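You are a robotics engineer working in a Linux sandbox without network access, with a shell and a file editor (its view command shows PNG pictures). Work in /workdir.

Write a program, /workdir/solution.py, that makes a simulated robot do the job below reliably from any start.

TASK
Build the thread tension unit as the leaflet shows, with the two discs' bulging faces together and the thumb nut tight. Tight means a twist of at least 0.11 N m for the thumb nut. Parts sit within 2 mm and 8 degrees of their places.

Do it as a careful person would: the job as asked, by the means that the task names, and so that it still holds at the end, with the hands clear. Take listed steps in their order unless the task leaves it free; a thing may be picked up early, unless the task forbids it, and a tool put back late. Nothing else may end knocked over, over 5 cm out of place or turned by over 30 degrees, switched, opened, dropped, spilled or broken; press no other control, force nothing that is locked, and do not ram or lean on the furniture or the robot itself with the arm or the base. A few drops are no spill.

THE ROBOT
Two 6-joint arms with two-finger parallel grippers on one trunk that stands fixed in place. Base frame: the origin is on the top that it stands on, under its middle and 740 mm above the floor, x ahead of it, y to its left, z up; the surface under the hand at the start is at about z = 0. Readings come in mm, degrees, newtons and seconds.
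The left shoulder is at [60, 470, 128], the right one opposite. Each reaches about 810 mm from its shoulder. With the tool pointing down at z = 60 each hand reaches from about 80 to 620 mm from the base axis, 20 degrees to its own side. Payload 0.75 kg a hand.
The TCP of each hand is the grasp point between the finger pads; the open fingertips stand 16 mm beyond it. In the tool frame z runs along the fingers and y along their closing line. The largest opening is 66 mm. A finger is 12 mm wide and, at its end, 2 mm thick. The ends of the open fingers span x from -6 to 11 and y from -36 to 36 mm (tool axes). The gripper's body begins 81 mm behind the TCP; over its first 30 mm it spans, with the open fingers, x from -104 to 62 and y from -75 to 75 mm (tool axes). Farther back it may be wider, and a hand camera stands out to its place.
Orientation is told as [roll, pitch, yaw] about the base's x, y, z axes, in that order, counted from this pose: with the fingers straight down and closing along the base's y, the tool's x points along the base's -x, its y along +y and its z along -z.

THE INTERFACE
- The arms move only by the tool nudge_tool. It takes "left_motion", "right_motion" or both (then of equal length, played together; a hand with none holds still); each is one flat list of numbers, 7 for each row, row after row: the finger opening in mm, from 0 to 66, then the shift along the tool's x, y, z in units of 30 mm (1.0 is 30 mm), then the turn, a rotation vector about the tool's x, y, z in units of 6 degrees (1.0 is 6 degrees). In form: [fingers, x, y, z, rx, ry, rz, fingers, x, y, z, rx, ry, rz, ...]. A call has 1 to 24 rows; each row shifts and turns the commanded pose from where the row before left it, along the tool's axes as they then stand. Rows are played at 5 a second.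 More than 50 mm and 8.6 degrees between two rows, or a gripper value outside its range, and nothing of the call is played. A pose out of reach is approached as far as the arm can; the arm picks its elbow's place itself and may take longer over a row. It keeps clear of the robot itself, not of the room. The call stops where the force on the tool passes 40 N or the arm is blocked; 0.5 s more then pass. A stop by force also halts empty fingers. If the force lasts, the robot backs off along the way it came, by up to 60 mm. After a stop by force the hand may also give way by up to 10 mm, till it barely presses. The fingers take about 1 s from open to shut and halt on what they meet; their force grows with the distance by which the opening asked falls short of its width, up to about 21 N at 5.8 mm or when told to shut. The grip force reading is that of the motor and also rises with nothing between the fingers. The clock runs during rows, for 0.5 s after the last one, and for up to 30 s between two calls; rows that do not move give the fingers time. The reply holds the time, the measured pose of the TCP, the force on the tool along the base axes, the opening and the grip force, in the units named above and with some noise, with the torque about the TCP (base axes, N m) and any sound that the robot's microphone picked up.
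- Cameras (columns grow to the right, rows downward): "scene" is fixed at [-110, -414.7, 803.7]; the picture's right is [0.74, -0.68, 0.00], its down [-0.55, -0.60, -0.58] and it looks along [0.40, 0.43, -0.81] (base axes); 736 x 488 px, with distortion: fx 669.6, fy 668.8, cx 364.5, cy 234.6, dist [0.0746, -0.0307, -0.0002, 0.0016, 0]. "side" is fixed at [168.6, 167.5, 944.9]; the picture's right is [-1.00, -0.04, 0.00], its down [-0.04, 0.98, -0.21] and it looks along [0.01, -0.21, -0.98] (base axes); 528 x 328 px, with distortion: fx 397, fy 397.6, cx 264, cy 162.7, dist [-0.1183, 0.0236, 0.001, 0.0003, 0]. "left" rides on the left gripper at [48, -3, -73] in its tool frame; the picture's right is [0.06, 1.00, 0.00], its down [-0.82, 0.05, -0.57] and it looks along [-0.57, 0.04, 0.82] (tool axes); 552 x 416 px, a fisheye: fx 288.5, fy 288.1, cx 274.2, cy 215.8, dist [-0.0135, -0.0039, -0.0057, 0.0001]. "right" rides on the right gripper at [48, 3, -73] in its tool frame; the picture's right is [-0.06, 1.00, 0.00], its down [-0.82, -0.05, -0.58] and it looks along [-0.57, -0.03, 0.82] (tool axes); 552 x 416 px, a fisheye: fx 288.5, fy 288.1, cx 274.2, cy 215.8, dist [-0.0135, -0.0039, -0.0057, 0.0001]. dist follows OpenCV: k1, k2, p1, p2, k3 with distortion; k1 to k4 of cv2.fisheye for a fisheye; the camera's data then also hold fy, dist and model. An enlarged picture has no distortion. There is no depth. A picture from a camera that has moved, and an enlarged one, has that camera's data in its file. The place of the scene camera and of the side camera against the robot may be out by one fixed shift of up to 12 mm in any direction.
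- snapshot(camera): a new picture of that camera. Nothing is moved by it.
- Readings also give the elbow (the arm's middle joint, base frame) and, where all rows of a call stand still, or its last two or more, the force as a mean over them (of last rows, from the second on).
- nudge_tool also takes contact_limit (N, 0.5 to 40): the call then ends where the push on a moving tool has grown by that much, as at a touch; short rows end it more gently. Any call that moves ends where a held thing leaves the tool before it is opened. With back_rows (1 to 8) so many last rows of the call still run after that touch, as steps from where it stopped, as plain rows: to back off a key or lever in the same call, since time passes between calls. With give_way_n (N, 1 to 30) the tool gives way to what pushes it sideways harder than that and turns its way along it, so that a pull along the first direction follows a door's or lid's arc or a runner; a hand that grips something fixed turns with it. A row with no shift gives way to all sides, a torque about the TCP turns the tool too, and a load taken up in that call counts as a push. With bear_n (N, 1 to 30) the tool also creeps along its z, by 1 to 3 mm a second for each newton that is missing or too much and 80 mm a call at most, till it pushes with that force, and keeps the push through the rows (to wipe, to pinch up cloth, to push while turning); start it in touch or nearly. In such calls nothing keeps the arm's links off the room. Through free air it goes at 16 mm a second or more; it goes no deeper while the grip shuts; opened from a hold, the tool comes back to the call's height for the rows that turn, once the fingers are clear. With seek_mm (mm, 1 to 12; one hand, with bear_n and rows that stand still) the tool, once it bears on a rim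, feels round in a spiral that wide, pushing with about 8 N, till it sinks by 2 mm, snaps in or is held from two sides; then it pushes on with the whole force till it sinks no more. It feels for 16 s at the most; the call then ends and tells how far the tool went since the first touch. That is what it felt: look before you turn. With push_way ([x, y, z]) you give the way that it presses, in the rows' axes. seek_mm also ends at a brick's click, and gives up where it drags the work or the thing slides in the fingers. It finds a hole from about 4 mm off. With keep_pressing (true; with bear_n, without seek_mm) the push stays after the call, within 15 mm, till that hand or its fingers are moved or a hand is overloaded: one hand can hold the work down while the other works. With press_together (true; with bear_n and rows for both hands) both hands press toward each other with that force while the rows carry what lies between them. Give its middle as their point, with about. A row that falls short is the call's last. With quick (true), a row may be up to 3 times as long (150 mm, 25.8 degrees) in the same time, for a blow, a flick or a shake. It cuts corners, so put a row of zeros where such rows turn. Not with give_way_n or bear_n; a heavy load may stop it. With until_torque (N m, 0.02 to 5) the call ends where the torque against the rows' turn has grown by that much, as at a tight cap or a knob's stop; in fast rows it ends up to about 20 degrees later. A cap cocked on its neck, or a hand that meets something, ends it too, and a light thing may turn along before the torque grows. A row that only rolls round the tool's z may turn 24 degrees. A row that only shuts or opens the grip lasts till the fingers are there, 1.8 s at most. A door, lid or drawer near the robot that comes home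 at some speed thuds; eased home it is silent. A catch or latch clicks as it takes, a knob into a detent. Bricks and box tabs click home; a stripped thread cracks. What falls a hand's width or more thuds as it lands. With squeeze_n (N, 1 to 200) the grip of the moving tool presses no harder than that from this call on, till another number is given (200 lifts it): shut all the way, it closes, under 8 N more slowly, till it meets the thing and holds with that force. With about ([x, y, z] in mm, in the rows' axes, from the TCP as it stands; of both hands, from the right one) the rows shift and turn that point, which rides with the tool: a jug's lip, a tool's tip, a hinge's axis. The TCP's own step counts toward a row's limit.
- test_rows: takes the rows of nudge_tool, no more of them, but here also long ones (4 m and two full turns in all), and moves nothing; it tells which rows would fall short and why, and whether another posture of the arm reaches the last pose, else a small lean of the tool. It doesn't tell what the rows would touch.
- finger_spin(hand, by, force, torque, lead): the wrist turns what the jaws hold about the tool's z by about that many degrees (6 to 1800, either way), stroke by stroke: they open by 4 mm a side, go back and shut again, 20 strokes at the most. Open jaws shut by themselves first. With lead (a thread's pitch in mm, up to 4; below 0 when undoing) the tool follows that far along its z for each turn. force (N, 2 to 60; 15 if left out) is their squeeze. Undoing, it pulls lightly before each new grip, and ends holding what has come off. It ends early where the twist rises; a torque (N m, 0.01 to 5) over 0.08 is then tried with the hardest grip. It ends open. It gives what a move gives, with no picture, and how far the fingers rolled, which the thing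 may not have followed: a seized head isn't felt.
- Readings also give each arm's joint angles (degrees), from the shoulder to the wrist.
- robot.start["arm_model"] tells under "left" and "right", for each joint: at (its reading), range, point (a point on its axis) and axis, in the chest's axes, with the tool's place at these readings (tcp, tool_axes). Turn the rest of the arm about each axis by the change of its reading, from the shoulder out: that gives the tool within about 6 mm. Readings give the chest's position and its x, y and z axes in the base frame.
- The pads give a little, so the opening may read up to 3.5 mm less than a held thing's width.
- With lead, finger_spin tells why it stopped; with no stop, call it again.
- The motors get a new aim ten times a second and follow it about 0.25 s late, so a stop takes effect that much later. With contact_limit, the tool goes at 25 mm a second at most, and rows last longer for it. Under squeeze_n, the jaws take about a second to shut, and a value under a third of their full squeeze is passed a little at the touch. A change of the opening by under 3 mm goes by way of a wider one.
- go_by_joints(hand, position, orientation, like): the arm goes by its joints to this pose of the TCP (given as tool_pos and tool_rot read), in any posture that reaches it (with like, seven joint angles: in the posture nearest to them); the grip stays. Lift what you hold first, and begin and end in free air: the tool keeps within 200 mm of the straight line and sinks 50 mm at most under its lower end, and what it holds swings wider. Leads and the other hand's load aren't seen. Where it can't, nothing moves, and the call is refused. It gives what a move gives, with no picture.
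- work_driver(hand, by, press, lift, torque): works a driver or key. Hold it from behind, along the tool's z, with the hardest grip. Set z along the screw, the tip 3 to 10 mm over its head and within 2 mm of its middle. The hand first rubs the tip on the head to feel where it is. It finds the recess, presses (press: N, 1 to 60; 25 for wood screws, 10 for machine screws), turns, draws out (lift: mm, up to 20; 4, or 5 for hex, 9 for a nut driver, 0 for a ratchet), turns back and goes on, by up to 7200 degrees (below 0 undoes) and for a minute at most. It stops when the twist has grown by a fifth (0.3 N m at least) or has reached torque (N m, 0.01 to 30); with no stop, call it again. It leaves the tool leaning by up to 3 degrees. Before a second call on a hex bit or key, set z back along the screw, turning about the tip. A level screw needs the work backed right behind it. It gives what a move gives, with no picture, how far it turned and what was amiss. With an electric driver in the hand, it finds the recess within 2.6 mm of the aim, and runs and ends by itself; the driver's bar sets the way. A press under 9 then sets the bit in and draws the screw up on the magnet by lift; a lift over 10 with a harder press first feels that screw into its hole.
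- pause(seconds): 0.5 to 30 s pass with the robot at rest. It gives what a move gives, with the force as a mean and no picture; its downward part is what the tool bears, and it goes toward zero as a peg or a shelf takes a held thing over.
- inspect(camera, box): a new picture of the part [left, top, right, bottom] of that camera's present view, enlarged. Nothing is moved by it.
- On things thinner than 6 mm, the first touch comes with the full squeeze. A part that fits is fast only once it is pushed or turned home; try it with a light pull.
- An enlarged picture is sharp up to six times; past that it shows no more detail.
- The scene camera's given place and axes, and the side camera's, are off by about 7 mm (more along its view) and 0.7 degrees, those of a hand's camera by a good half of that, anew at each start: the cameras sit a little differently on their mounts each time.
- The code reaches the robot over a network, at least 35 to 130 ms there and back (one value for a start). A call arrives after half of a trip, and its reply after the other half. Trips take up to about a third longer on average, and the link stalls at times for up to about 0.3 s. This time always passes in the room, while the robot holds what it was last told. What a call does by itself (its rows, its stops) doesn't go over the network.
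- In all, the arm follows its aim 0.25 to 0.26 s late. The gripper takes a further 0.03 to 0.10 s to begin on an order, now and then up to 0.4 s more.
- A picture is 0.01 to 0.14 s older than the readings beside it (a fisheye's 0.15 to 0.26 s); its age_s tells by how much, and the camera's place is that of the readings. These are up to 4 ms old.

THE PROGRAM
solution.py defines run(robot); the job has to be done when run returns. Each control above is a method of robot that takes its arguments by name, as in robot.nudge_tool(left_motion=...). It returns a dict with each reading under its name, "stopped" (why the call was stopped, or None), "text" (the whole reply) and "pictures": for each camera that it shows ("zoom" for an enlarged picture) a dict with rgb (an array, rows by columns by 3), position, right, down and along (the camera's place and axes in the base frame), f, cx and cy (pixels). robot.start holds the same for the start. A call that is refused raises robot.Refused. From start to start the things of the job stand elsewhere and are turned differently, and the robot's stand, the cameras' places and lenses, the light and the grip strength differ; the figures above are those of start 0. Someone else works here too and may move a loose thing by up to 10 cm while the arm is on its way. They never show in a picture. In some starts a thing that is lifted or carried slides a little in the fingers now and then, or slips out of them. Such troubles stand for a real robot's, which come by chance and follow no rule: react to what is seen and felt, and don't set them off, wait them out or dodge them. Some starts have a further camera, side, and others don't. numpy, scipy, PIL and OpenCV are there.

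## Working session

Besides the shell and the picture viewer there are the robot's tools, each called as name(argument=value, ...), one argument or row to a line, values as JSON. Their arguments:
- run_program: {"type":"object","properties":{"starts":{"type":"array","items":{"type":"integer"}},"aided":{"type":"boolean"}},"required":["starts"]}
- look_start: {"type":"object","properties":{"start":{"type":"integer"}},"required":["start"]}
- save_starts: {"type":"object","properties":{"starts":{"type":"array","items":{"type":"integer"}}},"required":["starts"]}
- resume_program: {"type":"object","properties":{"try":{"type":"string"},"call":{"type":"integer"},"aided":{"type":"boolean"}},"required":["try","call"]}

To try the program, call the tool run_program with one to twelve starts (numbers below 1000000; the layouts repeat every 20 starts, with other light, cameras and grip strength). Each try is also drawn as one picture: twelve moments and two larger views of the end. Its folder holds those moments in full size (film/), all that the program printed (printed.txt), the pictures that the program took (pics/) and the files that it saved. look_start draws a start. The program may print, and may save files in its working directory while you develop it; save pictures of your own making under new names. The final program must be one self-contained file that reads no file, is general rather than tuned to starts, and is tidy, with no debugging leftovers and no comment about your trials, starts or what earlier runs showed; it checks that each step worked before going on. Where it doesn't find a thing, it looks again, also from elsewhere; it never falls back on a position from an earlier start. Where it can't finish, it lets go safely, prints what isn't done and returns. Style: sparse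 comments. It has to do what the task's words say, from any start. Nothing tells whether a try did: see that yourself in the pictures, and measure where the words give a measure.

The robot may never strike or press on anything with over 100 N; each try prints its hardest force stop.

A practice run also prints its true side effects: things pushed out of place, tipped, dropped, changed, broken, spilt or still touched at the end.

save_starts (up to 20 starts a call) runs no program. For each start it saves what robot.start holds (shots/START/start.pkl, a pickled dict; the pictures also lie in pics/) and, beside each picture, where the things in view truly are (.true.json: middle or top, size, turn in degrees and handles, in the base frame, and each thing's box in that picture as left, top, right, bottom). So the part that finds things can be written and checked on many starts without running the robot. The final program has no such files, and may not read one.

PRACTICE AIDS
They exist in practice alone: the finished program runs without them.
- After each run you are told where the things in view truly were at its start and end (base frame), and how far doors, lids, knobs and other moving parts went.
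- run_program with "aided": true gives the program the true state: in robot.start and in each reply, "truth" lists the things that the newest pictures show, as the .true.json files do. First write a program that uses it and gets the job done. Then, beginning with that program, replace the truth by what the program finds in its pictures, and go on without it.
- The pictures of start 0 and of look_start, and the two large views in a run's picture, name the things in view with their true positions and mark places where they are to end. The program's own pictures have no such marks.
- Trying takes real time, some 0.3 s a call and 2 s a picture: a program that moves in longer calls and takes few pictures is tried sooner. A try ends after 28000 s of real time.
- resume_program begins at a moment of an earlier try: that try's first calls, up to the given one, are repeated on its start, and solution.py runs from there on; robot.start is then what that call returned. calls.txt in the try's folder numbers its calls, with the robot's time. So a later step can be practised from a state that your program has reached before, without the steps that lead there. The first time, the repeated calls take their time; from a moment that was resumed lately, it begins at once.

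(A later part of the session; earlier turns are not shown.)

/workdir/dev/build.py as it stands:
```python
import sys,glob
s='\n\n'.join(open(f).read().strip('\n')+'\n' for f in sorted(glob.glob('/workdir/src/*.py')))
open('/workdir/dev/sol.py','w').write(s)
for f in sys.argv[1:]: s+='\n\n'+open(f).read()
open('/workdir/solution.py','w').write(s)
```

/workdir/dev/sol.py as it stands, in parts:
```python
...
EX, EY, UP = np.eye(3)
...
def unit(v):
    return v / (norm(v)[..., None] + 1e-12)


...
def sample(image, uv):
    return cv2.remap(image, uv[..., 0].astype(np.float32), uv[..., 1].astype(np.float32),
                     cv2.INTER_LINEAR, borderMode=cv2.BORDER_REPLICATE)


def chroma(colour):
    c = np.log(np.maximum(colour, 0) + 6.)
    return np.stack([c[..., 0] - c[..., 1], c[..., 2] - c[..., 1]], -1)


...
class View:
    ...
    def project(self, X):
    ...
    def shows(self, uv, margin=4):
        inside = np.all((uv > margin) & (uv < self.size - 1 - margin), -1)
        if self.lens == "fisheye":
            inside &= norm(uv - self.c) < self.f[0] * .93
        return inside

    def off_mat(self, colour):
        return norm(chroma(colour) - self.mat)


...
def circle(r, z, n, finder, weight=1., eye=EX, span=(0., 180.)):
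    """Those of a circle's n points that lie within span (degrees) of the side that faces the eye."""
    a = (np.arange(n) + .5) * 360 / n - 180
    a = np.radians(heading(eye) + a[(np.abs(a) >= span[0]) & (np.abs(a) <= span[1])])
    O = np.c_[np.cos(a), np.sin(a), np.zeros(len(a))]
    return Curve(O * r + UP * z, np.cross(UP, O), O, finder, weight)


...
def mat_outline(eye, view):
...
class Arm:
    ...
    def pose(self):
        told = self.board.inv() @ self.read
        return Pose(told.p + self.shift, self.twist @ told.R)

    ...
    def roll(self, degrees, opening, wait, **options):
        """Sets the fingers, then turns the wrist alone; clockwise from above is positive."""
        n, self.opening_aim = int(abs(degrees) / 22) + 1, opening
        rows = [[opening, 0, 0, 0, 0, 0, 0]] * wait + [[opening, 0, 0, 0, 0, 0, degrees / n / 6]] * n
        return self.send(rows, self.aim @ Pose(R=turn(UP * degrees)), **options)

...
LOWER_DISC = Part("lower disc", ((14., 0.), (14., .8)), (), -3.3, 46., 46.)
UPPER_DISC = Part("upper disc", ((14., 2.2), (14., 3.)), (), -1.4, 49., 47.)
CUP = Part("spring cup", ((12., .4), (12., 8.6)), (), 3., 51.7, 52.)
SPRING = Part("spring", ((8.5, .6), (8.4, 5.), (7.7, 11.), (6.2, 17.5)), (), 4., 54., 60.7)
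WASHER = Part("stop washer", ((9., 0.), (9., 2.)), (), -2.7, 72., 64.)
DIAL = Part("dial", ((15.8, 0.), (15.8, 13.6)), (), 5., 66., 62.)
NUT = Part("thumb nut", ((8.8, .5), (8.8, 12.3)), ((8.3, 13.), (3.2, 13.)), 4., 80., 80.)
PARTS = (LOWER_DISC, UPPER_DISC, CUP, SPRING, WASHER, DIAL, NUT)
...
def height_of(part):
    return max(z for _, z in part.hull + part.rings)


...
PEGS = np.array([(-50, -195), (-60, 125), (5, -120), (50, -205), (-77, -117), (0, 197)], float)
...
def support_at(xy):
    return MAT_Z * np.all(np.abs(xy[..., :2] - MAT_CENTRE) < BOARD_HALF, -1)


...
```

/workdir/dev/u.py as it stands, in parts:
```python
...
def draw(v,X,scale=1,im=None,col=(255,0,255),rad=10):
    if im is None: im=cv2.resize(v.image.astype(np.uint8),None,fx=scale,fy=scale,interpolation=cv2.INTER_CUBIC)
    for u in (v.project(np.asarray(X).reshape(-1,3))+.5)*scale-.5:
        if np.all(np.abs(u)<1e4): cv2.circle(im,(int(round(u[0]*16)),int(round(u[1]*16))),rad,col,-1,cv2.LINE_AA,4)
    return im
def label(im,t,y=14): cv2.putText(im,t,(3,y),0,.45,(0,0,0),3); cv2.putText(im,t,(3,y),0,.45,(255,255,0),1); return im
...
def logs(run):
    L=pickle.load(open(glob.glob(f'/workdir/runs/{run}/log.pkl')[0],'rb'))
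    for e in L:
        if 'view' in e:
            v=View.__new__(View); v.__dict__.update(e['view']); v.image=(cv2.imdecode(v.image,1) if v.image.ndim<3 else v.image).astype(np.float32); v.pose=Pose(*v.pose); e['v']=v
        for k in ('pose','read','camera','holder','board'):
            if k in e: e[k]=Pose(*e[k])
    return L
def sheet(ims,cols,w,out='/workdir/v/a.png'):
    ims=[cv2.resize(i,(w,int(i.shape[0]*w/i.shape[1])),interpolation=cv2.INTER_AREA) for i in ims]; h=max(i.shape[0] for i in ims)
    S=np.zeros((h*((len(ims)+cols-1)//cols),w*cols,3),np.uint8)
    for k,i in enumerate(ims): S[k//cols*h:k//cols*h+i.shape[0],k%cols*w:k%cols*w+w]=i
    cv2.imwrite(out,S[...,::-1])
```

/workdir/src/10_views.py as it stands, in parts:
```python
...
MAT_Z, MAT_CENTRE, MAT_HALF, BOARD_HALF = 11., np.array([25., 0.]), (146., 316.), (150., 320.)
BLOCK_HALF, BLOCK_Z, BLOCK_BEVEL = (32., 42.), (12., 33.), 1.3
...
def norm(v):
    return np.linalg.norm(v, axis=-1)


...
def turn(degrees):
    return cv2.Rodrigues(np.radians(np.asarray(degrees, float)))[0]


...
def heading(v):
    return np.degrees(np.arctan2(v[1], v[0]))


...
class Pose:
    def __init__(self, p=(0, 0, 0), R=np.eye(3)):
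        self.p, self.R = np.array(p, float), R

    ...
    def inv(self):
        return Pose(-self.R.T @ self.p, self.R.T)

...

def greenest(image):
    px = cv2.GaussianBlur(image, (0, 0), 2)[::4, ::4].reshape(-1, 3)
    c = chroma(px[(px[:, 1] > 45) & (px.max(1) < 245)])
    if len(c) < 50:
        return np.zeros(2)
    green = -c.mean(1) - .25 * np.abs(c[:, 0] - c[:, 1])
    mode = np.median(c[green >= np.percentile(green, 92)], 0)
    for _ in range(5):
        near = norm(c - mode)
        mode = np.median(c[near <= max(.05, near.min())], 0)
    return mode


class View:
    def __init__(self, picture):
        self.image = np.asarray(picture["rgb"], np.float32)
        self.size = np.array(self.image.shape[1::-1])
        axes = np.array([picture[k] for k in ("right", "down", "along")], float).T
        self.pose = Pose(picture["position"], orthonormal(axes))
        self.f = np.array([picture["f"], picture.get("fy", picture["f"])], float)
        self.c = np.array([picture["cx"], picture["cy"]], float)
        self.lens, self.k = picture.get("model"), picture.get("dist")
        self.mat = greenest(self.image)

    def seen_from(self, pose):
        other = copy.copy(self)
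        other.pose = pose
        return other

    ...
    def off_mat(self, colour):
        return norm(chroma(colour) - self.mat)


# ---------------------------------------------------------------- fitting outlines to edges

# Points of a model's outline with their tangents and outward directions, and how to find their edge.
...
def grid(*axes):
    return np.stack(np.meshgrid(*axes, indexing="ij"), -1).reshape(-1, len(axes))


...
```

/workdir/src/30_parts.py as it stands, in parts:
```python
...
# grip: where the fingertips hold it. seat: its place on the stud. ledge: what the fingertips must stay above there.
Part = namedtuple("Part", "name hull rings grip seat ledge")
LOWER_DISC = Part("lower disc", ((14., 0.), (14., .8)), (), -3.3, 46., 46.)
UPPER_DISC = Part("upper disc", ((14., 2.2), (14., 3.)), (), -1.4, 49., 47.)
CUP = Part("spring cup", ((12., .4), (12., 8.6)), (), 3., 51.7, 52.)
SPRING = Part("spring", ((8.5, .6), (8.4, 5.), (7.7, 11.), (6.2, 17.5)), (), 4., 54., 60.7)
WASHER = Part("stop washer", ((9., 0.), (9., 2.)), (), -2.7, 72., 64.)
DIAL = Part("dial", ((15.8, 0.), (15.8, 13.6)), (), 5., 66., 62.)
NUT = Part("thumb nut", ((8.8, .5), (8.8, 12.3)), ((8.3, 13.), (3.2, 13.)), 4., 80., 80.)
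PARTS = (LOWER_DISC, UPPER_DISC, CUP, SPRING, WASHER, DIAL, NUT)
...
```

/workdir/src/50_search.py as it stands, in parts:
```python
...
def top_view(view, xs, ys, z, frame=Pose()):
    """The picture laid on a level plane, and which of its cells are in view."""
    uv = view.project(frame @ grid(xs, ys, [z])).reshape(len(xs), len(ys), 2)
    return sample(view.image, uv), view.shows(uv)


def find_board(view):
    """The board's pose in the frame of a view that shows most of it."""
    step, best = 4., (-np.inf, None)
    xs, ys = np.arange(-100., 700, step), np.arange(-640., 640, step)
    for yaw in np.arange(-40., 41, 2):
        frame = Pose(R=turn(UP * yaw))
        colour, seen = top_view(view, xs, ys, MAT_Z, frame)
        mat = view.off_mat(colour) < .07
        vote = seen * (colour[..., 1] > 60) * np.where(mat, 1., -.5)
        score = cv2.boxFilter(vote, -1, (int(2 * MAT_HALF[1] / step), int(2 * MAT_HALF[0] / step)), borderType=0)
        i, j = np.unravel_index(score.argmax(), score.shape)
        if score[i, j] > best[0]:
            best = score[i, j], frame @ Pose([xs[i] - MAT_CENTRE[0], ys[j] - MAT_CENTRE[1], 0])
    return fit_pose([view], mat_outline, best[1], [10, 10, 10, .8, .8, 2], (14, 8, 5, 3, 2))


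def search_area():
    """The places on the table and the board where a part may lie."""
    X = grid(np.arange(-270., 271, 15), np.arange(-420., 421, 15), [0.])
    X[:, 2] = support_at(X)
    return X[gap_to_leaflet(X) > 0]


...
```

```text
truly, parts that move: white mailer left lid wing turns from 90 (shut) to 0 (open) degrees: 0 at the start, 0 to 0 on the way, 0 at the end; white mailer left back ear turns from 90 (shut) to 0 (open) degrees: 0 at the start, 0 to 0 on the way, 0 at the end; white mailer left inner wall turns from 90 (shut) to 0 (open) degrees: 0 at the start, 0 to 0 on the way, 0 at the end; white mailer left wall top turns from 90 (shut) to 0 (open) degrees: 0 at the start, 0 to 0 on the way, 0 at the end; white mailer left outer wall turns from 90 (shut) to 0 (open) degrees: -0 at the start, -0 to -0 on the way, -0 at the end; white mailer tuck flap turns from 90 (shut) to 0 (open) degrees: -0 at the start, -0 to -0 on the way, -0 at the end; white mailer lid turns from 90 (shut) to 0 (open) degrees: -0 at the start, -0 to -0 on the way, -0 at the end
board 0.8841059602649006 [217.38  59.56  -2.03] [220.  70.   0.]
    tips [ 1.14 -2.31 16.83] 0.77
    sight 0.58 n161 shift [ -2.05 -17.86   1.99] [-0.93 -3.28 -1.  ] sd [0.66 0.94 0.47 0.08 0.18 0.08]
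    sight 0.57 n201 shift [ -0.71 -16.52   0.94] [-0.34 -3.48 -0.51] sd [0.68 0.41 0.91 0.1  0.2  0.1 ]
    sight 0.59 n160 shift [ -2.01 -16.32   1.44] [-0.23 -3.33 -0.63] sd [0.66 2.17 0.45 0.14 0.16 0.11]
    tips [ 2.45 -1.37  8.79] 0.75
    sight 0.64 n178 shift [-8.51  0.79  2.5 ] [ 3.7  -2.13 -0.02] sd [0.73 0.94 0.5  0.09 0.19 0.13]
    sight 0.74 n262 shift [-8.05  0.09  0.76] [ 3.68 -2.1   0.11] sd [0.65 0.35 0.75 0.09 0.2  0.06]
    sight 0.62 n167 shift [-7.3   0.05  2.33] [ 3.35 -2.51 -0.2 ] sd [0.71 0.71 0.39 0.1  0.18 0.1 ]
pics 49

start 14: the program ran to its end; ended at 43 s after 59 calls; force stops 0; side effects: none; picture: runs/019_start14/film.png
truly, at the start (base frame, mm): tension disc middle [270.0, -125.0, 21.0], turned -90.0 degrees; tension disc middle [260.0, 195.0, 21.0], turned -90.0 degrees; spring cup middle [325.0, -50.0, 21.0], turned -90.0 degrees; beehive spring middle [229.0, 71.0, 20.0], turned 169.0 degrees; stop washer middle [370.0, -135.0, 20.0], turned -90.0 degrees; numbered dial middle [200.0, 144.0, 18.0], turned 140.0 degrees; thumb nut middle [426.0, -70.0, 18.0], turned 64.0 degrees; tension stud holder middle [320.0, 70.0, 51.0], turned -90.0 degrees; tension unit job board middle [345.0, 70.0, 13.0], turned -90.0 degrees; tension unit leaflet middle [609.0, 134.0, 133.0], turned -90.0 degrees
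truly, at the end (base frame, mm): tension disc middle [270.0, -125.0, 21.0], turned -90.0 degrees; tension disc middle [260.0, 195.0, 21.0], turned -90.0 degrees; spring cup middle [325.0, -50.0, 21.0], turned -90.0 degrees; beehive spring middle [229.0, 71.0, 20.0], turned 169.0 degrees; stop washer middle [370.0, -135.0, 20.0], turned -90.0 degrees; numbered dial middle [200.0, 144.0, 18.0], turned 140.0 degrees; thumb nut middle [426.0, -70.0, 18.0], turned 64.0 degrees; white mailer left inner wall middle [183.0, -666.0, 2.0], turned to 0.0 degrees (shut 90.0, open 0.0); white mailer left wall top middle [183.0, -695.0, 2.0], turned to 0.0 degrees (shut 90.0, open 0.0); white mailer left back ear middle [262.0, -731.0, 2.0], turned to 0.0 degrees (shut 90.0, open 0.0); white mailer left lid wing middle [343.0, -744.0, 2.0], turned to 0.0 degrees (shut 90.0, open 0.0); white mailer left outer wall middle [183.0, -725.0, 2.0], turned to -0.0 degrees (shut 90.0, open 0.0); white mailer left front ear middle [104.0, -732.0, 2.0], turned to -0.0 degrees (shut 90.0, open 0.0); white mailer lid middle [342.0, -835.0, 2.0], turned to -0.0 degrees (shut 90.0, open 0.0); white mailer back wall middle [263.0, -835.0, 2.0], turned to -0.0 degrees (shut 90.0, open 0.0); white mailer tuck flap middle [417.0, -835.0, 2.0], turned to -0.0 degrees (shut 90.0, open 0.0)
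truly, parts that move: white mailer left inner wall turns from 90 (shut) to 0 (open) degrees: 0 at the start, 0 to 0 on the way, 0 at the end; white mailer left wall top turns from 90 (shut) to 0 (open) degrees: 0 at the start, 0 to 0 on the way, 0 at the end; white mailer left back ear turns from 90 (shut) to 0 (open) degrees: 0 at the start, 0 to 0 on the way, 0 at the end; white mailer left lid wing turns from 90 (shut) to 0 (open) degrees: 0 at the start, 0 to 0 on the way, 0 at the end; white mailer left outer wall turns from 90 (shut) to 0 (open) degrees: -0 at the start, -0 to -0 on the way, -0 at the end; white mailer left front ear turns from 90 (shut) to 0 (open) degrees: -0 at the start, -0 to -0 on the way, -0 at the end; white mailer lid turns from 90 (shut) to 0 (open) degrees: -0 at the start, -0 to -0 on the way, -0 at the end; white mailer back wall turns from 90 (shut) to 0 (open) degrees: -0 at the start, -0 to -0 on the way, -0 at the end
board 0.7898550724637681 [320.87  65.26  20.96] [320.  70.   0.]
    tips [ 5.2  -0.68 17.18] 0.90
    sight 0.50 n147 shift [ -1.75 -10.65   1.23] [-1.46 -1.32 -0.38] sd [0.7  1.34 0.59 0.15 0.19 0.15]
    sight 0.58 n205 shift [-1.47 -9.89  0.97] [-1.05 -1.56 -0.49] sd [0.62 0.49 0.93 0.11 0.2  0.07]
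    sight 0.60 n159 shift [ 0.13 -9.1   1.47] [-1.44 -1.18 -0.42] sd [0.98 1.94 1.01 0.23 0.35 0.17]
    tips [ 6.12  2.76 18.22] 0.85
    sight 0.58 n172 shift [ 1.25 -0.1  -1.05] [-0.74 -3.41 -0.44] sd [0.73 0.83 0.42 0.11 0.19 0.1 ]
    sight 0.61 n215 shift [ 2.66 -1.69 -1.  ] [-1.34 -3.63 -0.06] sd [0.67 0.42 0.85 0.11 0.21 0.09]
    sight 0.64 n171 shift [ 0.72 -0.09 -1.26] [-1.19 -3.19 -1.14] sd [0.65 0.83 0.48 0.1  0.18 0.09]
pics 48
```

```bash
cd /workdir; cat > dev/d.py <<'E'
from u import *
RUNS=[0,1,2,3,4,5,6,7,8,9,12,14]
NAMES={'tension disc':LOWER_DISC,'spring cup':CUP,'beehive spring':SPRING,'stop washer':WASHER,'numbered dial':DIAL,'thumb nut':NUT}
def data(s):
    L=logs(f'019_start{s}'); A=L[-1]; T={}
    for t in A['truth']:
        if t['name'] in NAMES:
            p=NAMES[t['name']]
            if p is LOWER_DISC and t['tilt']>90: p=UPPER_DISC
            T[p]=np.r_[np.array(t['centre'][:2])-A['b0'][:2],max(t['foot_top_z'][0],0)]
    return [e for e in L if e['kind']=='tile'],T,L
E
cat > dev/t15.py <<'E'
from d import *
ims=[]
for cam in (('scene',),('left','right')):
  rows={p:[] for p in PARTS}
  for s in RUNS:
    E,T,_=data(s)
    for p in PARTS:
        c=T[p]+UP*height_of(p)/2; best=None
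        for e in E:
            if e['cam'] not in cam: continue
            v=e['v']; u=v.project(c); m=min(*u,*(v.size-u))-(0 if cam[0]=='scene' else 1000*(1+unit(c-v.pose.p)[2]))
            if v.shows(u,20) and (best is None or m>best[0]): best=(m,v,u)
        im=np.zeros((130,130,3),np.uint8)
        if best:
            _,v,u=best; r=28*v.f[0]/((c-v.pose.p)@v.pose.R[:,2]); im=cv2.resize(cv2.getRectSubPix(v.image,(int(2*r),int(2*r)),tuple(u)),(130,130)).astype(np.uint8); label(im,'%d %.1f'%(s,r/28))
        rows[p].append(im)
  ims+=sum(rows.values(),[])
sheet(ims,12,130)
E
cd dev; python3 t15.py
```

```text
(no output)
```

View /workdir/v/a.png

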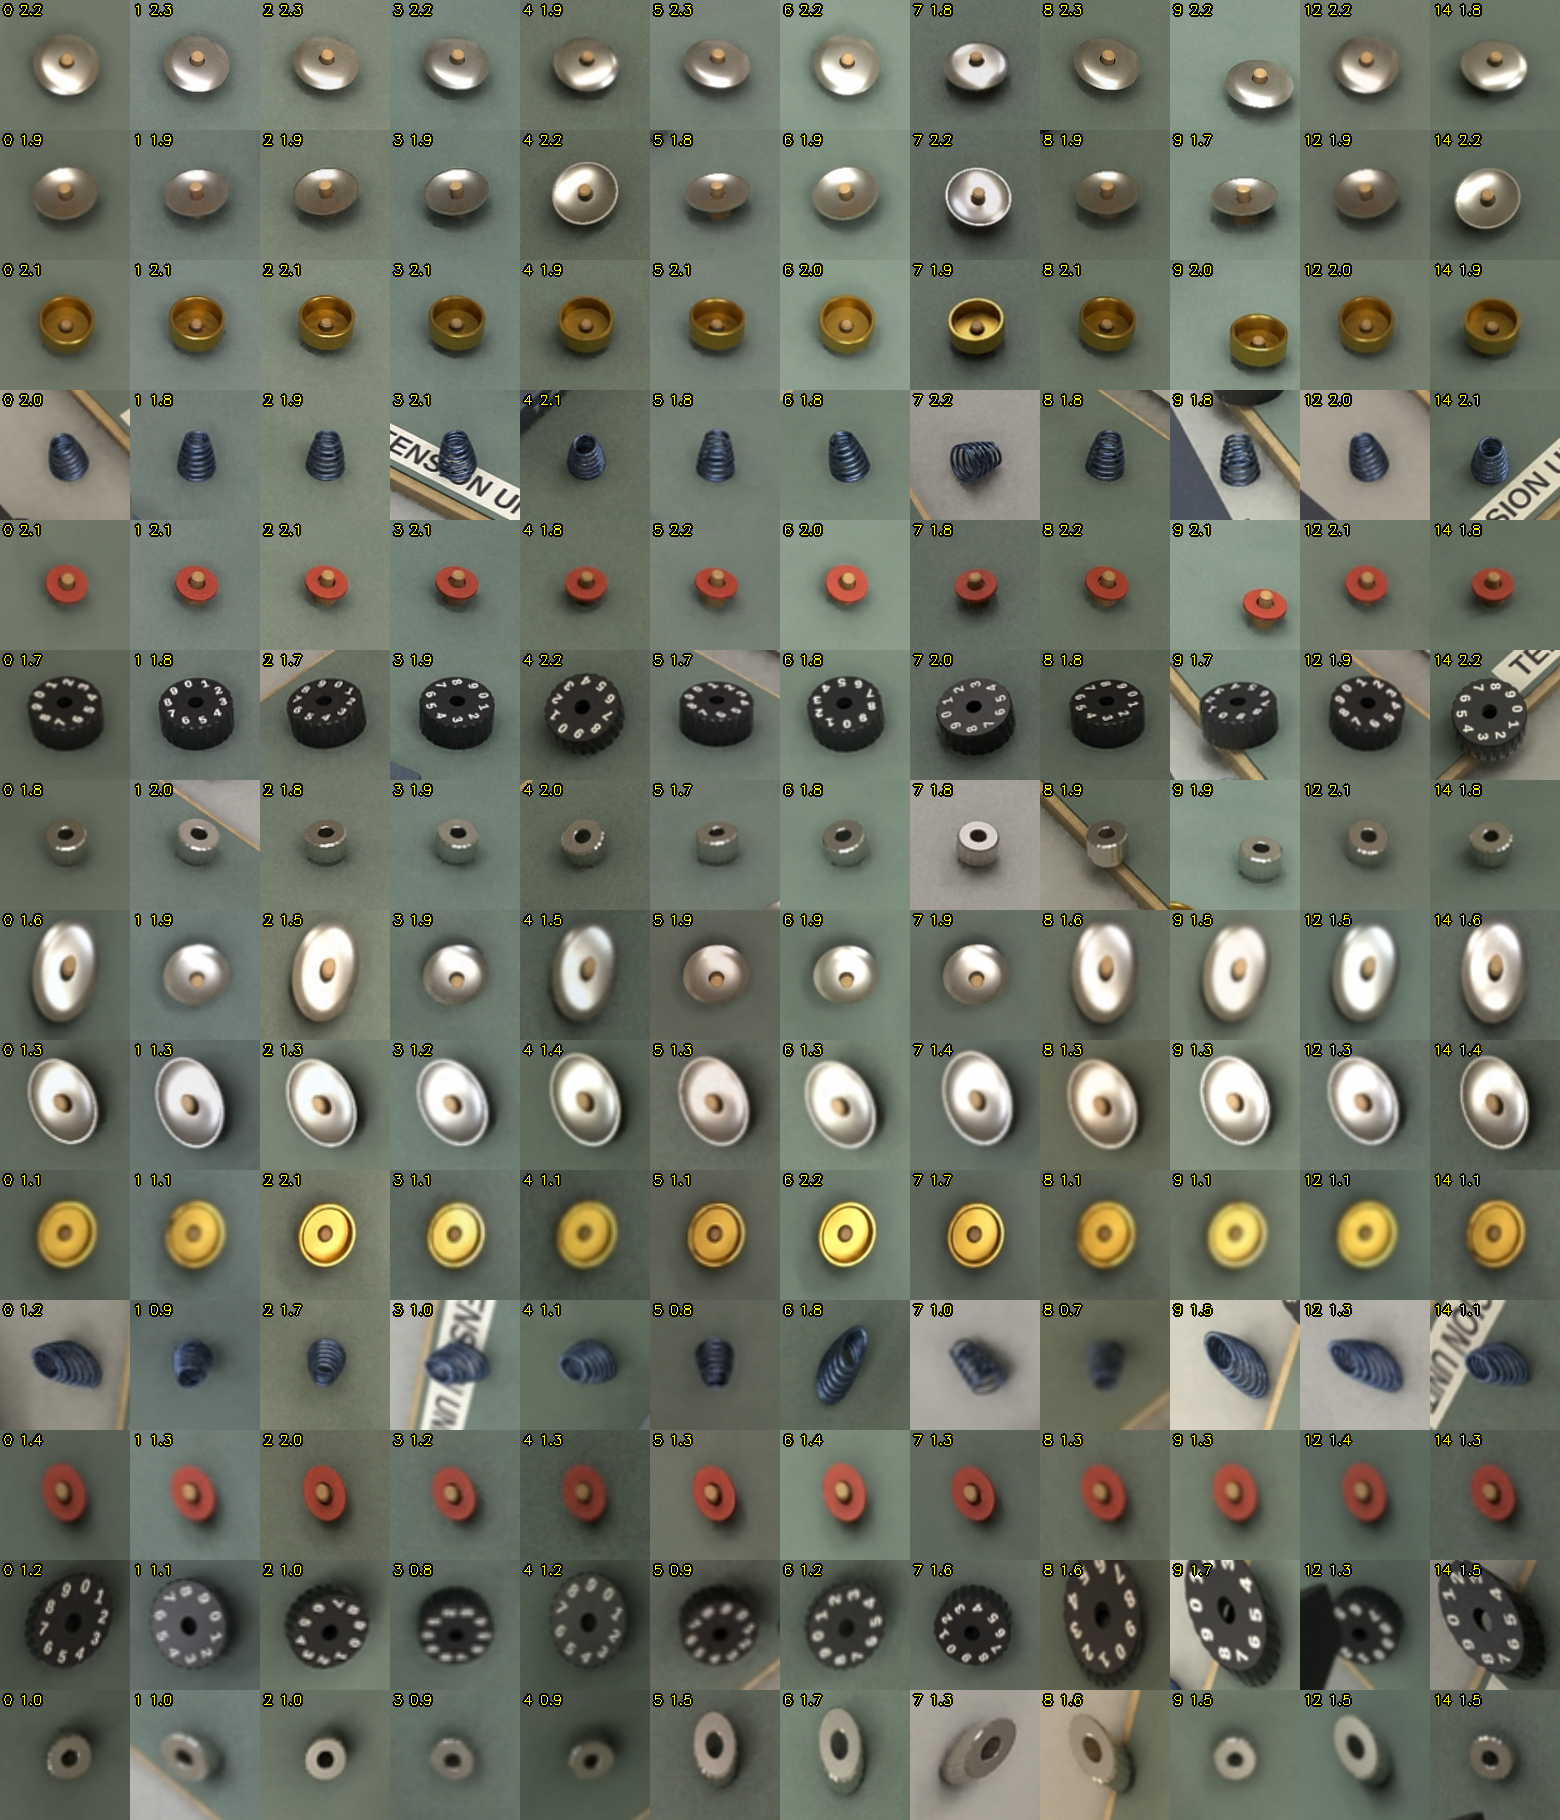

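```bash
cd /workdir && cat > dev/t15.py <<'E'
from d import *
R={}
for s in RUNS:
    E,T,L=data(s)
    if s==9:
        w=L[0]['v']; cv2.imwrite('../v/b.png',draw(w,pts(mat_outline(None,w)),scale=1.3)[...,::-1]); continue
    for e in L[:-1]:
        v=e['v']
        if e['kind']=='whole':
            mat=v.mat; px=v.image[::3,::3].reshape(-1,3); ml=np.median(px[v.off_mat(px)<.05].mean(1)); R.setdefault('mat '+e['cam'][0],[]).append([*mat,ml]); continue
        for p,r,z in ((LOWER_DISC,9,2),(UPPER_DISC,9,2),(CUP,8,9),(SPRING,4,9),(WASHER,6.5,2),(DIAL,6,14),(NUT,6,13),(NUT,1,13),(DIAL,11.5,14)):
            X=T[p]+circle(r,z,24,None).X; u=v.project(X)
            if v.shows(u,10).all() and unit(X[0]-v.pose.p)[2]<-.55:
                c=sample(v.image,u[None])[0]; R.setdefault(f'{p.name} {r} '+('s' if e['cam']=='scene' else 'h'),[]).append([*(np.median(chroma(c),0)-mat),np.log(np.mean(c)/ml)])
        for name,X in (('block',np.array([-20,25,33.])),('table',np.array([-160,-150,0.]))):
            u=v.project(X[None])
            if v.shows(u,10).all():
                c=sample(cv2.blur(v.image,(5,5)),u[None])[0]; R.setdefault(name+('s' if e['cam']=='scene' else 'h'),[]).append([*(np.median(chroma(c),0)-mat),np.log(np.mean(c)/ml)])
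for k in sorted(R): print('%-20s'%k,len(R[k]),*np.percentile(R[k],[5,50,95],axis=0).T)
E
cd dev; python3 t15.py
```

```text
Traceback (most recent call last):
  File "/workdir/dev/t15.py", line 14, in <module>
    c=sample(v.image,u[None])[0]; R.setdefault(f'{p.name} {r} '+('s' if e['cam']=='scene' else 'h'),[]).append([*(np.median(chroma(c),0)-mat),np.log(np.mean(c)/ml)])
                                                                        ~^^^^^^^
KeyError: 'cam'
```

View /workdir/v/b.png

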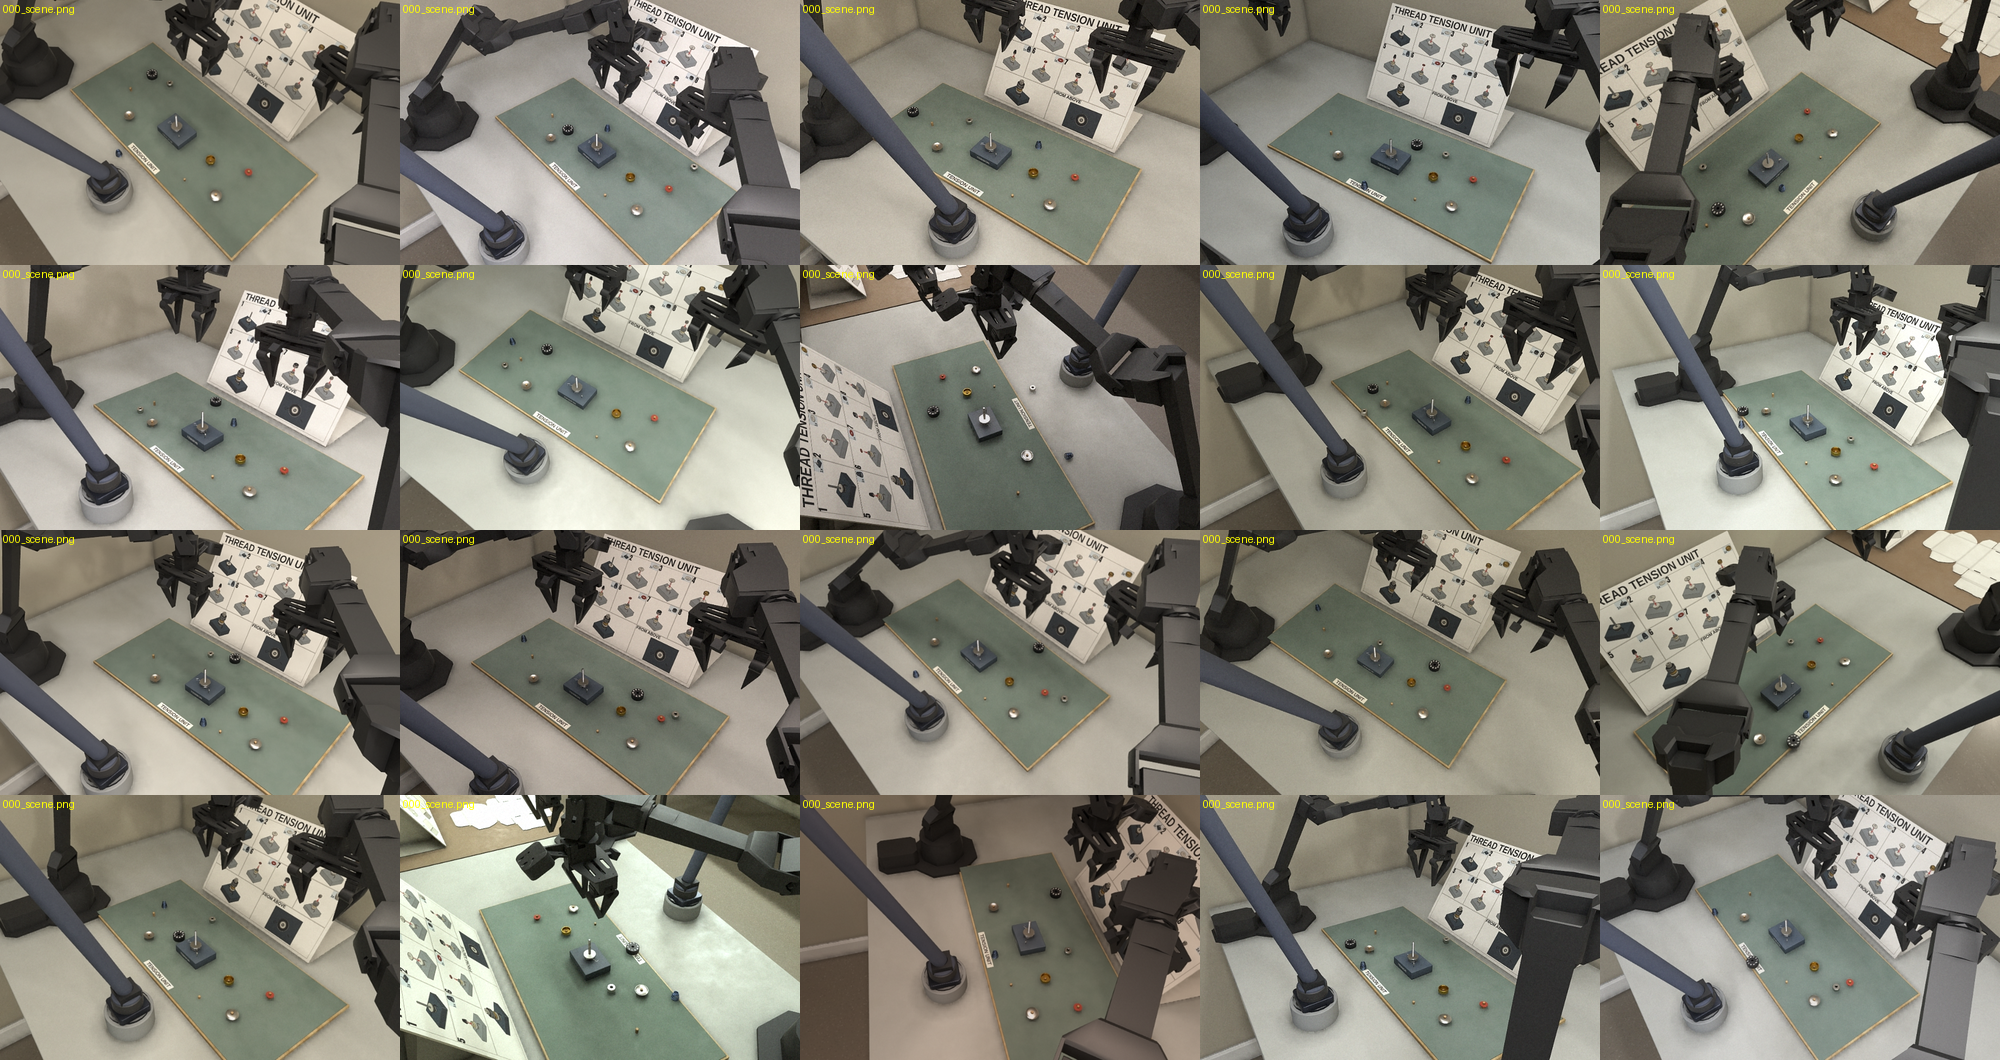

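```bash
cd /workdir/dev && sed -i 's/^        v=e\[.v.\]$/        v=e["v"]\n        if "cam" not in e: continue/' t15.py && python3 t15.py
```

```text
blockh               80 [0.   0.05 0.13] [-0.    0.13  0.17] [-1.84 -0.41  0.04]
blocks               40 [-0.    0.    0.05] [0.15 0.18 0.18] [-0.43 -0.29 -0.  ]
dial 11.5 h          65 [0.1  0.11 0.12] [0.04 0.06 0.07] [-1.12 -0.24  0.05]
dial 11.5 s          39 [0.1  0.11 0.12] [0.04 0.07 0.09] [-0.31 -0.14  0.08]
dial 6 h             67 [0.1  0.12 0.13] [0.04 0.07 0.09] [-1.5  -1.06 -0.52]
dial 6 s             40 [0.11 0.12 0.14] [0.06 0.08 0.09] [-1.18 -1.08 -0.42]
lower disc 9 h       74 [0.08 0.13 0.15] [-0.01  0.    0.1 ] [0.06 0.24 0.64]
lower disc 9 s       33 [0.12 0.14 0.15] [-0.03 -0.    0.06] [0.17 0.35 0.65]
mat l                22 [-0.11 -0.08 -0.03] [-0.19 -0.11 -0.05] [106.05 122.5  154.77]
mat r                22 [-0.12 -0.09 -0.03] [-0.14 -0.11 -0.05] [108.12 127.   162.77]
mat s                11 [-0.11 -0.08 -0.06] [-0.15 -0.12 -0.07] [102.83 112.   138.  ]
spring 4 h           77 [-0.09 -0.06  0.14] [-0.02  0.29  0.35] [-2.36 -0.77 -0.44]
spring 4 s           39 [-0.1  -0.07 -0.01] [0.23 0.28 0.33] [-0.9  -0.61 -0.23]
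spring cup 8 h       113 [0.12 0.31 0.51] [-1.39 -0.75  0.01] [-1.96 -0.96  0.34]
spring cup 8 s       40 [0.39 0.48 0.55] [-1.31 -1.17 -0.89] [-0.89 -0.75 -0.44]
stop washer 6.5 h    56 [0.47 0.85 0.92] [-0.14 -0.09 -0.06] [-0.75 -0.32 -0.2 ]
stop washer 6.5 s    45 [0.84 0.93 0.96] [-0.16 -0.13 -0.07] [-0.26 -0.12 -0.09]
tableh               86 [0.09 0.1  0.14] [-0.03  0.05  0.06] [-2.12  0.23  0.47]
tables               38 [0.1  0.1  0.11] [0.04 0.05 0.05] [0.34 0.43 0.47]
thumb nut 1 h        67 [0.   0.11 0.25] [-0.25 -0.08  0.03] [-2.27 -1.59 -0.68]
thumb nut 1 s        39 [0.03 0.08 0.19] [-0.19 -0.07 -0.04] [-1.88 -1.52 -1.04]
thumb nut 6 h        64 [0.11 0.13 0.15] [-0.04  0.01  0.05] [-0.48 -0.12  0.49]
thumb nut 6 s        37 [0.11 0.15 0.16] [-0.06 -0.03  0.07] [-0.34 -0.02  0.72]
upper disc 9 h       88 [0.07 0.11 0.14] [-0.02  0.03  0.12] [-1.75  0.25  0.58]
upper disc 9 s       40 [0.09 0.16 0.17] [-0.07 -0.04  0.09] [-0.21  0.05  0.65]
```

View /workdir/v/b.png

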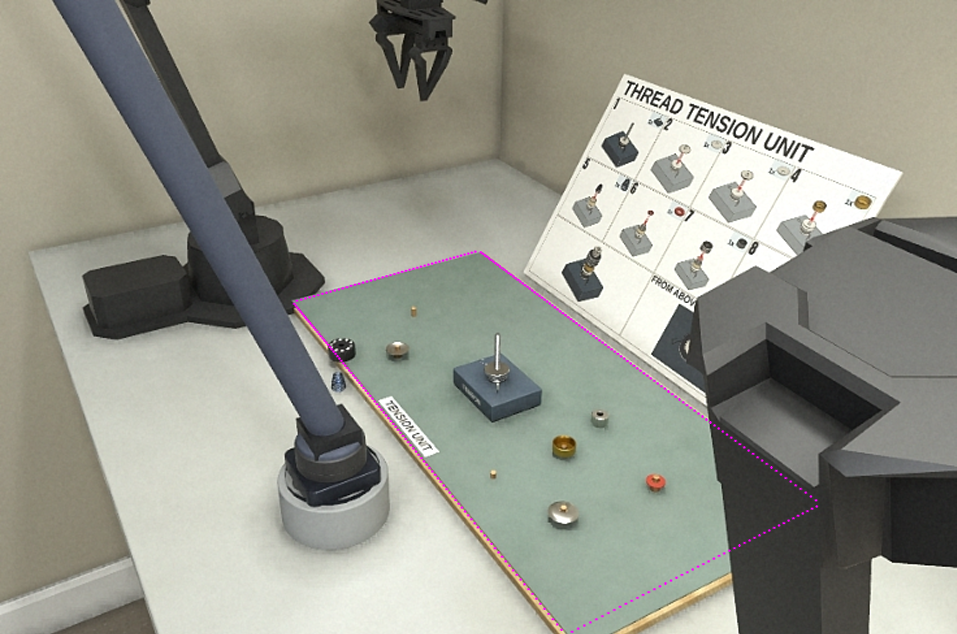

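```bash
cd /workdir && python3 - <<'E'
s=open('src/10_views.py').read()
a=s.index("def greenest"); b=s.index("class View")
s=s[:a]+'''def greenest(image):
    """The chroma and the brightness of the mat."""
    px = cv2.GaussianBlur(image, (0, 0), 2)[::4, ::4].reshape(-1, 3)
    px = px[(px[:, 1] > 45) & (px.max(1) < 245)]
    if len(px) < 50:
        return np.zeros(2), 100.
    c = chroma(px)
    green = -c.mean(1) - .25 * np.abs(c[:, 0] - c[:, 1])
    mode = np.median(c[green >= np.percentile(green, 92)], 0)
    for _ in range(5):
        near = norm(c - mode)
        near = near <= max(.05, near.min())
        mode = np.median(c[near], 0)
    return mode, np.median(px[near].mean(1))


'''+s[b:]
s=s.replace('''    def __init__(self, picture):
''','''    def __init__(self, picture, whole=None):
''').replace("        self.mat = greenest(self.image)\n","        self.mat, self.level = greenest(self.image) if whole is None else (whole.mat, whole.level)\n")
s=s.replace('''        return norm(chroma(colour) - self.mat)
''','''        return norm(chroma(colour) - self.mat)

    def brightness(self, colour):
        return np.log((colour.mean(-1) + 6) / (self.level + 6))
''')
open('src/10_views.py','w').write(s)
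s=open('src/50_search.py').read()
s=s.replace('''        mat = view.off_mat(colour) < .07
        vote = seen * (colour[..., 1] > 60) * np.where(mat, 1., -.5)
''','''        light = view.brightness(colour)
        vote = seen * np.where(view.off_mat(colour) < .07, light > -.5, -.5 * (light > .2))
''').replace("(14, 8, 5, 3, 2))","(24, 14, 8, 5, 3, 2))")
s+='''

def ramp(x, low, high):
    return np.clip((x - low) / (high - low), 0, 1)


def around(image, r, n=12):
    """The image shifted n ways, so that each cell gets the values on a circle round it."""
    a = np.arange(n) * 2 * np.pi / n
    return np.stack([np.roll(image, (-round(r * np.cos(t)), -round(r * np.sin(t))), (0, 1)) for t in a])


def ring_mean(image, inner, outer):
    r = norm(grid(*2 * [np.arange(-int(outer), int(outer) + 1)])).reshape(2 * int(outer) + 1, -1)
    kernel = ((r >= inner) & (r <= outer)).astype(np.float32)
    return cv2.filter2D(image.astype(np.float32), -1, kernel / kernel.sum())


def likeness(view, colour):
    """For a top view with a cell to the mm: how much each cell looks like the middle of a part's top."""
    tint, light = chroma(colour) - view.mat, view.brightness(colour)
    red, blue = tint[..., 0], tint[..., 1]
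    lit = ramp(light, -1.7, -1.3)
    steel = lit * ramp(red, .04, .08) * ramp(red, .3, .22) * ramp(np.abs(blue - .02), .2, .13)

    def spot(image, inner, outer, clear):
        return ring_mean(image, inner, outer) * (1 - ramp(ring_mean(image, clear, clear + 6), .15, .6))

    rim = norm(around(np.dstack([4 * tint, light]), 11.5, 16) - around(np.dstack([4 * tint, light]), 16.5, 16))
    digits = around(light, 11.5, 30) - ring_mean(light, 4, 7)
    dial = (ring_mean(ramp(light, -.15, -.4) * ramp(red, .03, .07) * ramp(blue, -.1, -.03), 0, 7)
            * np.mean(ramp(digits.reshape(6, 5, *light.shape).max(1), .3, .7), 0) * ramp(np.median(digits, 0), 1.3, 1.))
    face = around(light, 6)
    nut = (ring_mean(steel, 4.5, 7) * ramp(face.min(0) - ring_mean(light, 0, 1.5), .1, .7)
           * ramp(face.std(0), .3, .12) * ramp(face.mean(0), -1., -.6))
    disc = ring_mean(steel, 6, 12) * np.mean(ramp(rim, .15, .45), 0) ** 2 * ramp(ring_mean(light, 6, 12), -.6, -.3)
    return {LOWER_DISC: disc * (1 - ramp(ring_mean(steel, 17, 21), .5, 1.5)), DIAL: dial, NUT: nut,
            CUP: spot(lit * ramp(blue, -.45, -.65) * ramp(red, .85, .7), 4, 11, 18),
            WASHER: spot(lit * ramp(red, .45, .65) * ramp(blue, -.45, -.3), 4, 8.5, 13),
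            SPRING: spot(lit * ramp(blue - red, .18, .3), 0, 8, 17)}


Sighting = namedtuple("Sighting", "score part place")


def find_parts(view, area):
    """What a view shows of the parts within an area (low and high corner)."""
    xs, ys = (np.arange(low - 25, high + 25, .5) for low, high in zip(*area))
    colour, seen = top_view(view, xs[:len(xs) // 2 * 2], ys[:len(ys) // 2 * 2], 20.)
    colour = cv2.resize(colour, None, fx=.5, fy=.5, interpolation=cv2.INTER_AREA)
    seen = cv2.erode(seen[::2, ::2].astype(np.uint8), np.ones((33, 33)), borderValue=0)
    found = []
    for part, score in likeness(view, colour).items():
        score = cv2.GaussianBlur(score.astype(np.float32), (0, 0), .7) * seen
        for i, j in np.argwhere((score > .12) & (score == cv2.dilate(score, np.ones((21, 21))))):
            X = np.array([xs[2 * i] + .25, ys[2 * j] + .25, 20.])
            top = height_of(part) * (1 if part in (DIAL, NUT) else .5)
            for z in (MAT_Z + part.peg, MAT_Z, 0.):
                place = view.pose.p + (X - view.pose.p) * (z + top - view.pose.p[2]) / (X - view.pose.p)[2] - UP * top
                if min(norm(place[:2] - PEGS)) < 12 if z > MAT_Z else z <= support_at(place):
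                    break
            found.append(Sighting(score[i, j], part, place))
    return found


def area_of(view, places):
    X = places[view.shows(view.project(places), 0)]
    return X.min(0)[:2] - 10, X.max(0)[:2] + 10


def find_holder(view):
    """The holder's pose, from the top of its block, in a view of the whole board."""
    step, best = 2., (-np.inf, None)
    span = np.arange(-200., 200, step)
    for yaw in np.arange(-90., 90, 6):
        frame = Pose(R=turn(UP * yaw))
        colour, seen = top_view(view, span, span, BLOCK_Z[1] - 8, frame)
        tint = chroma(colour) - view.mat
        block = seen * ramp(tint[..., 1] - tint[..., 0], .03, .1) * ramp(tint[..., 1], .08, .13)
        inner, outer = (cv2.boxFilter(block, -1, (int(BLOCK_HALF[1] + k), int(BLOCK_HALF[0] + k)), normalize=False,
                                      borderType=0) for k in (2, 22))
        score = 2 * inner - outer
        i, j = np.unravel_index(score.argmax(), score.shape)
        if score[i, j] > best[0]:
            best = score[i, j], frame @ Pose([span[i], span[j], 0])
    return best[1] if best[0] > .3 * np.prod(BLOCK_HALF) else None
'''
open('src/50_search.py','w').write(s)
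s=open('src/30_parts.py').read()
s=s.replace('"name hull rings grip seat ledge"','"name hull rings grip seat ledge peg"')
for a,b in (("46., 46.)","46., 46., 8.)"),("49., 47.)","49., 47., 8.)"),("51.7, 52.)","51.7, 52., 5.)"),("54., 60.7)","54., 60.7, 0.)"),("72., 64.)","72., 64., 8.)"),("66., 62.)","66., 62., 0.)"),("80., 80.)","80., 80., 0.)")): s=s.replace(a,b)
open('src/30_parts.py','w').write(s)
E
python3 dev/build.py; cat > dev/t16.py <<'E'
from d import *
import time
res=[]
for s in RUNS:
    E,T,L=data(s); A=search_area(); out={}
    for e in L[:-1]:
        if 'cam' not in e: continue
        v=e['v']
        if e['kind']=='whole':
            v.mat,v.level=greenest(v.image); W=v
            if e['cam']=='scene':
                r=v.seen_from(Pose(*pickle.load(open(f'../runs/019_start{s}/log.pkl','rb'))[0]['read'])); f=find_board(r); W=v=v.seen_from(f.pose.inv()@r.pose); h=find_holder(v)
                print(s,'board %.2f'%f.share,'holder',h and (h.p[:2],round(heading(h.R[:,0]))))
            continue
        v=v.seen_from(W.pose); v.mat,v.level=W.mat,W.level
        for g in find_parts(v,area_of(v,A)):
            ds=[norm(g.place[:2]-T[p][:2]) for p in ((LOWER_DISC,UPPER_DISC) if g.part is LOWER_DISC else (g.part,))]
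            res.append((s,e['cam'],g.part.name,g.score,min(ds),int(np.argmin(ds)),g.place,L.index(e)))
pickle.dump(res,open('../v/res.pkl','wb'))
for cams in (('scene',),('left','right')):
  for p in PARTS:
    if p is UPPER_DISC: continue
    R=[r for r in res if r[1] in cams and r[2]==p.name]
    print(cams[0],'%-12s'%p.name,'true',' '.join('%.2f'%min(max([r[3] for r in R if r[0]==s and r[4]<9 and r[5]==k]+[0]) for k in range(1+(p is LOWER_DISC))) for s in RUNS),'err %.1f'%np.percentile([r[4] for r in R if r[4]<9],95))
    print('   false',[(r[0],round(float(r[3]),2),r[6][:2].astype(int).tolist()) for r in sorted(R,key=lambda r:-r[3]) if r[4]>=9][:5])
E
cd dev; time python3 t16.py
```

```text
0 board 0.94 holder (array([2., 2.]), 0)Traceback (most recent call last):
  File "/workdir/dev/t16.py", line 18, in <module>
    res.append((s,e['cam'],g.part.name,g.score,min(ds),int(np.argmin(ds)),g.place,L.index(e)))
                                                                                  ~~~~~~~^^^
ValueError: operands could not be broadcast together with shapes (423058,) (350587,) 

real	0m1.662s
user	0m1.422s
sys	0m0.238s
```

```bash
cd /workdir/dev && sed -i 's/L.index(e)/ie/; s/for e in L\[:-1\]:/for ie,e in enumerate(L[:-1]):/' t16.py && time python3 t16.py
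```

```text
0 board 0.94 holder (array([2., 2.]), 0)
1 board 0.93 holder (array([4., 2.]), 0)
2 board 0.76 holder (array([4., 2.]), 0)
3 board 0.84 holder (array([4., 2.]), 0)
4 board 0.93 holder (array([ 2., -2.]), 0)
5 board 0.90 holder (array([4., 4.]), 0)
6 board 0.93 holder (array([2., 2.]), 0)
7 board 0.83 holder (array([0., 0.]), 0)
8 board 0.82 holder (array([4., 4.]), 0)
9 board 0.60 holder (array([  3.88, -20.52]), -6)
12 board 0.88 holder (array([2., 0.]), 0)
14 board 0.79 holder (array([2., 2.]), 0)
scene lower disc   true 0.86 0.88 0.87 0.93 0.97 0.88 0.94 0.97 0.88 0.00 0.93 0.98 err 4.7
   false [(2, 0.95, [29, 21]), (12, 0.95, [17, 23]), (3, 0.95, [30, 19]), (2, 0.94, [29, 21]), (12, 0.94, [17, 23])]
scene spring cup   true 0.96 0.95 0.95 0.96 0.98 0.96 0.97 0.78 0.96 0.00 0.97 0.97 err 3.6
   false [(9, 0.95, [10, -129]), (9, 0.94, [10, -129]), (12, 0.45, [12, -126]), (9, 0.37, [0, -127]), (7, 0.29, [-8, -122])]
scene spring       true 0.84 0.88 0.81 0.75 0.90 0.78 0.88 0.61 0.86 0.60 0.78 0.93 err 6.7
   false [(5, 0.8, [90, -19]), (12, 0.34, [-282, 357]), (12, 0.33, [-284, 368]), (2, 0.32, [-88, 386]), (2, 0.31, [-90, 367])]
scene stop washer  true 0.93 0.91 0.89 0.89 0.90 0.86 0.92 0.87 0.89 0.00 0.92 0.89 err 2.3
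   false [(9, 0.85, [59, -214]), (9, 0.85, [59, -214]), (9, 0.85, [59, -214]), (0, 0.33, [43, -212]), (0, 0.29, [43, -213])]
scene dial         true 0.97 0.97 1.00 0.98 0.92 0.99 0.98 0.88 0.97 0.98 0.99 0.92 err 7.4
   false [(3, 0.93, [264, -433]), (3, 0.93, [257, -432]), (14, 0.92, [276, 361]), (7, 0.92, [-122, 234]), (7, 0.9, [-258, 252])]
scene thumb nut    true 0.98 1.00 0.99 1.00 0.99 0.97 0.99 0.99 0.92 0.00 0.99 1.00 err 2.2
   false [(7, 1.0, [109, -93]), (14, 1.0, [-119, 76]), (14, 1.0, [-119, 76]), (7, 1.0, [109, -93]), (7, 0.99, [109, -93])]
left lower disc   true 0.95 1.00 0.87 0.99 0.98 0.91 1.00 0.97 0.88 0.96 0.99 0.97 err 4.2
   false [(8, 0.77, [-46, 194]), (1, 0.74, [-6, 116]), (8, 0.71, [-46, 194]), (1, 0.68, [-6, 116]), (6, 0.66, [-114, 42])]
left spring cup   true 0.96 0.97 0.94 0.94 0.96 0.94 0.94 0.94 0.96 0.93 0.95 0.96 err 3.2
   false [(4, 0.44, [13, -124]), (9, 0.18, [-6, -120]), (9, 0.16, [-6, -120])]
left spring       true 0.85 0.93 0.94 0.72 0.97 0.93 0.88 0.50 0.89 0.79 0.88 0.97 err 6.9
   false [(8, 0.43, [128, -8]), (8, 0.38, [125, -9]), (0, 0.32, [-254, -105]), (8, 0.32, [126, 11]), (8, 0.31, [1, -34])]
left stop washer  true 0.95 0.94 0.95 0.95 0.95 0.95 0.94 0.95 0.95 0.95 0.95 0.95 err 3.9
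   false [(12, 0.38, [44, -196]), (7, 0.35, [42, -199]), (3, 0.34, [43, -197]), (4, 0.22, [45, -191]), (3, 0.2, [43, -196])]
left dial         true 0.88 0.99 0.93 1.00 1.00 0.98 0.99 1.00 0.98 0.96 1.00 0.97 err 3.5
   false [(7, 0.96, [227, 146]), (1, 0.95, [214, 137]), (4, 0.91, [98, 278]), (7, 0.91, [105, 305]), (3, 0.89, [-111, -374])]
left thumb nut    true 1.00 0.99 1.00 1.00 1.00 1.00 1.00 0.99 0.99 1.00 1.00 0.99 err 1.9
   false [(8, 1.0, [-49, 199]), (8, 1.0, [-49, 199]), (8, 1.0, [-49, 199]), (8, 1.0, [-49, 199]), (9, 1.0, [-116, 158])]
real	2m52.167s
user	2m47.404s
sys	0m6.028s
```

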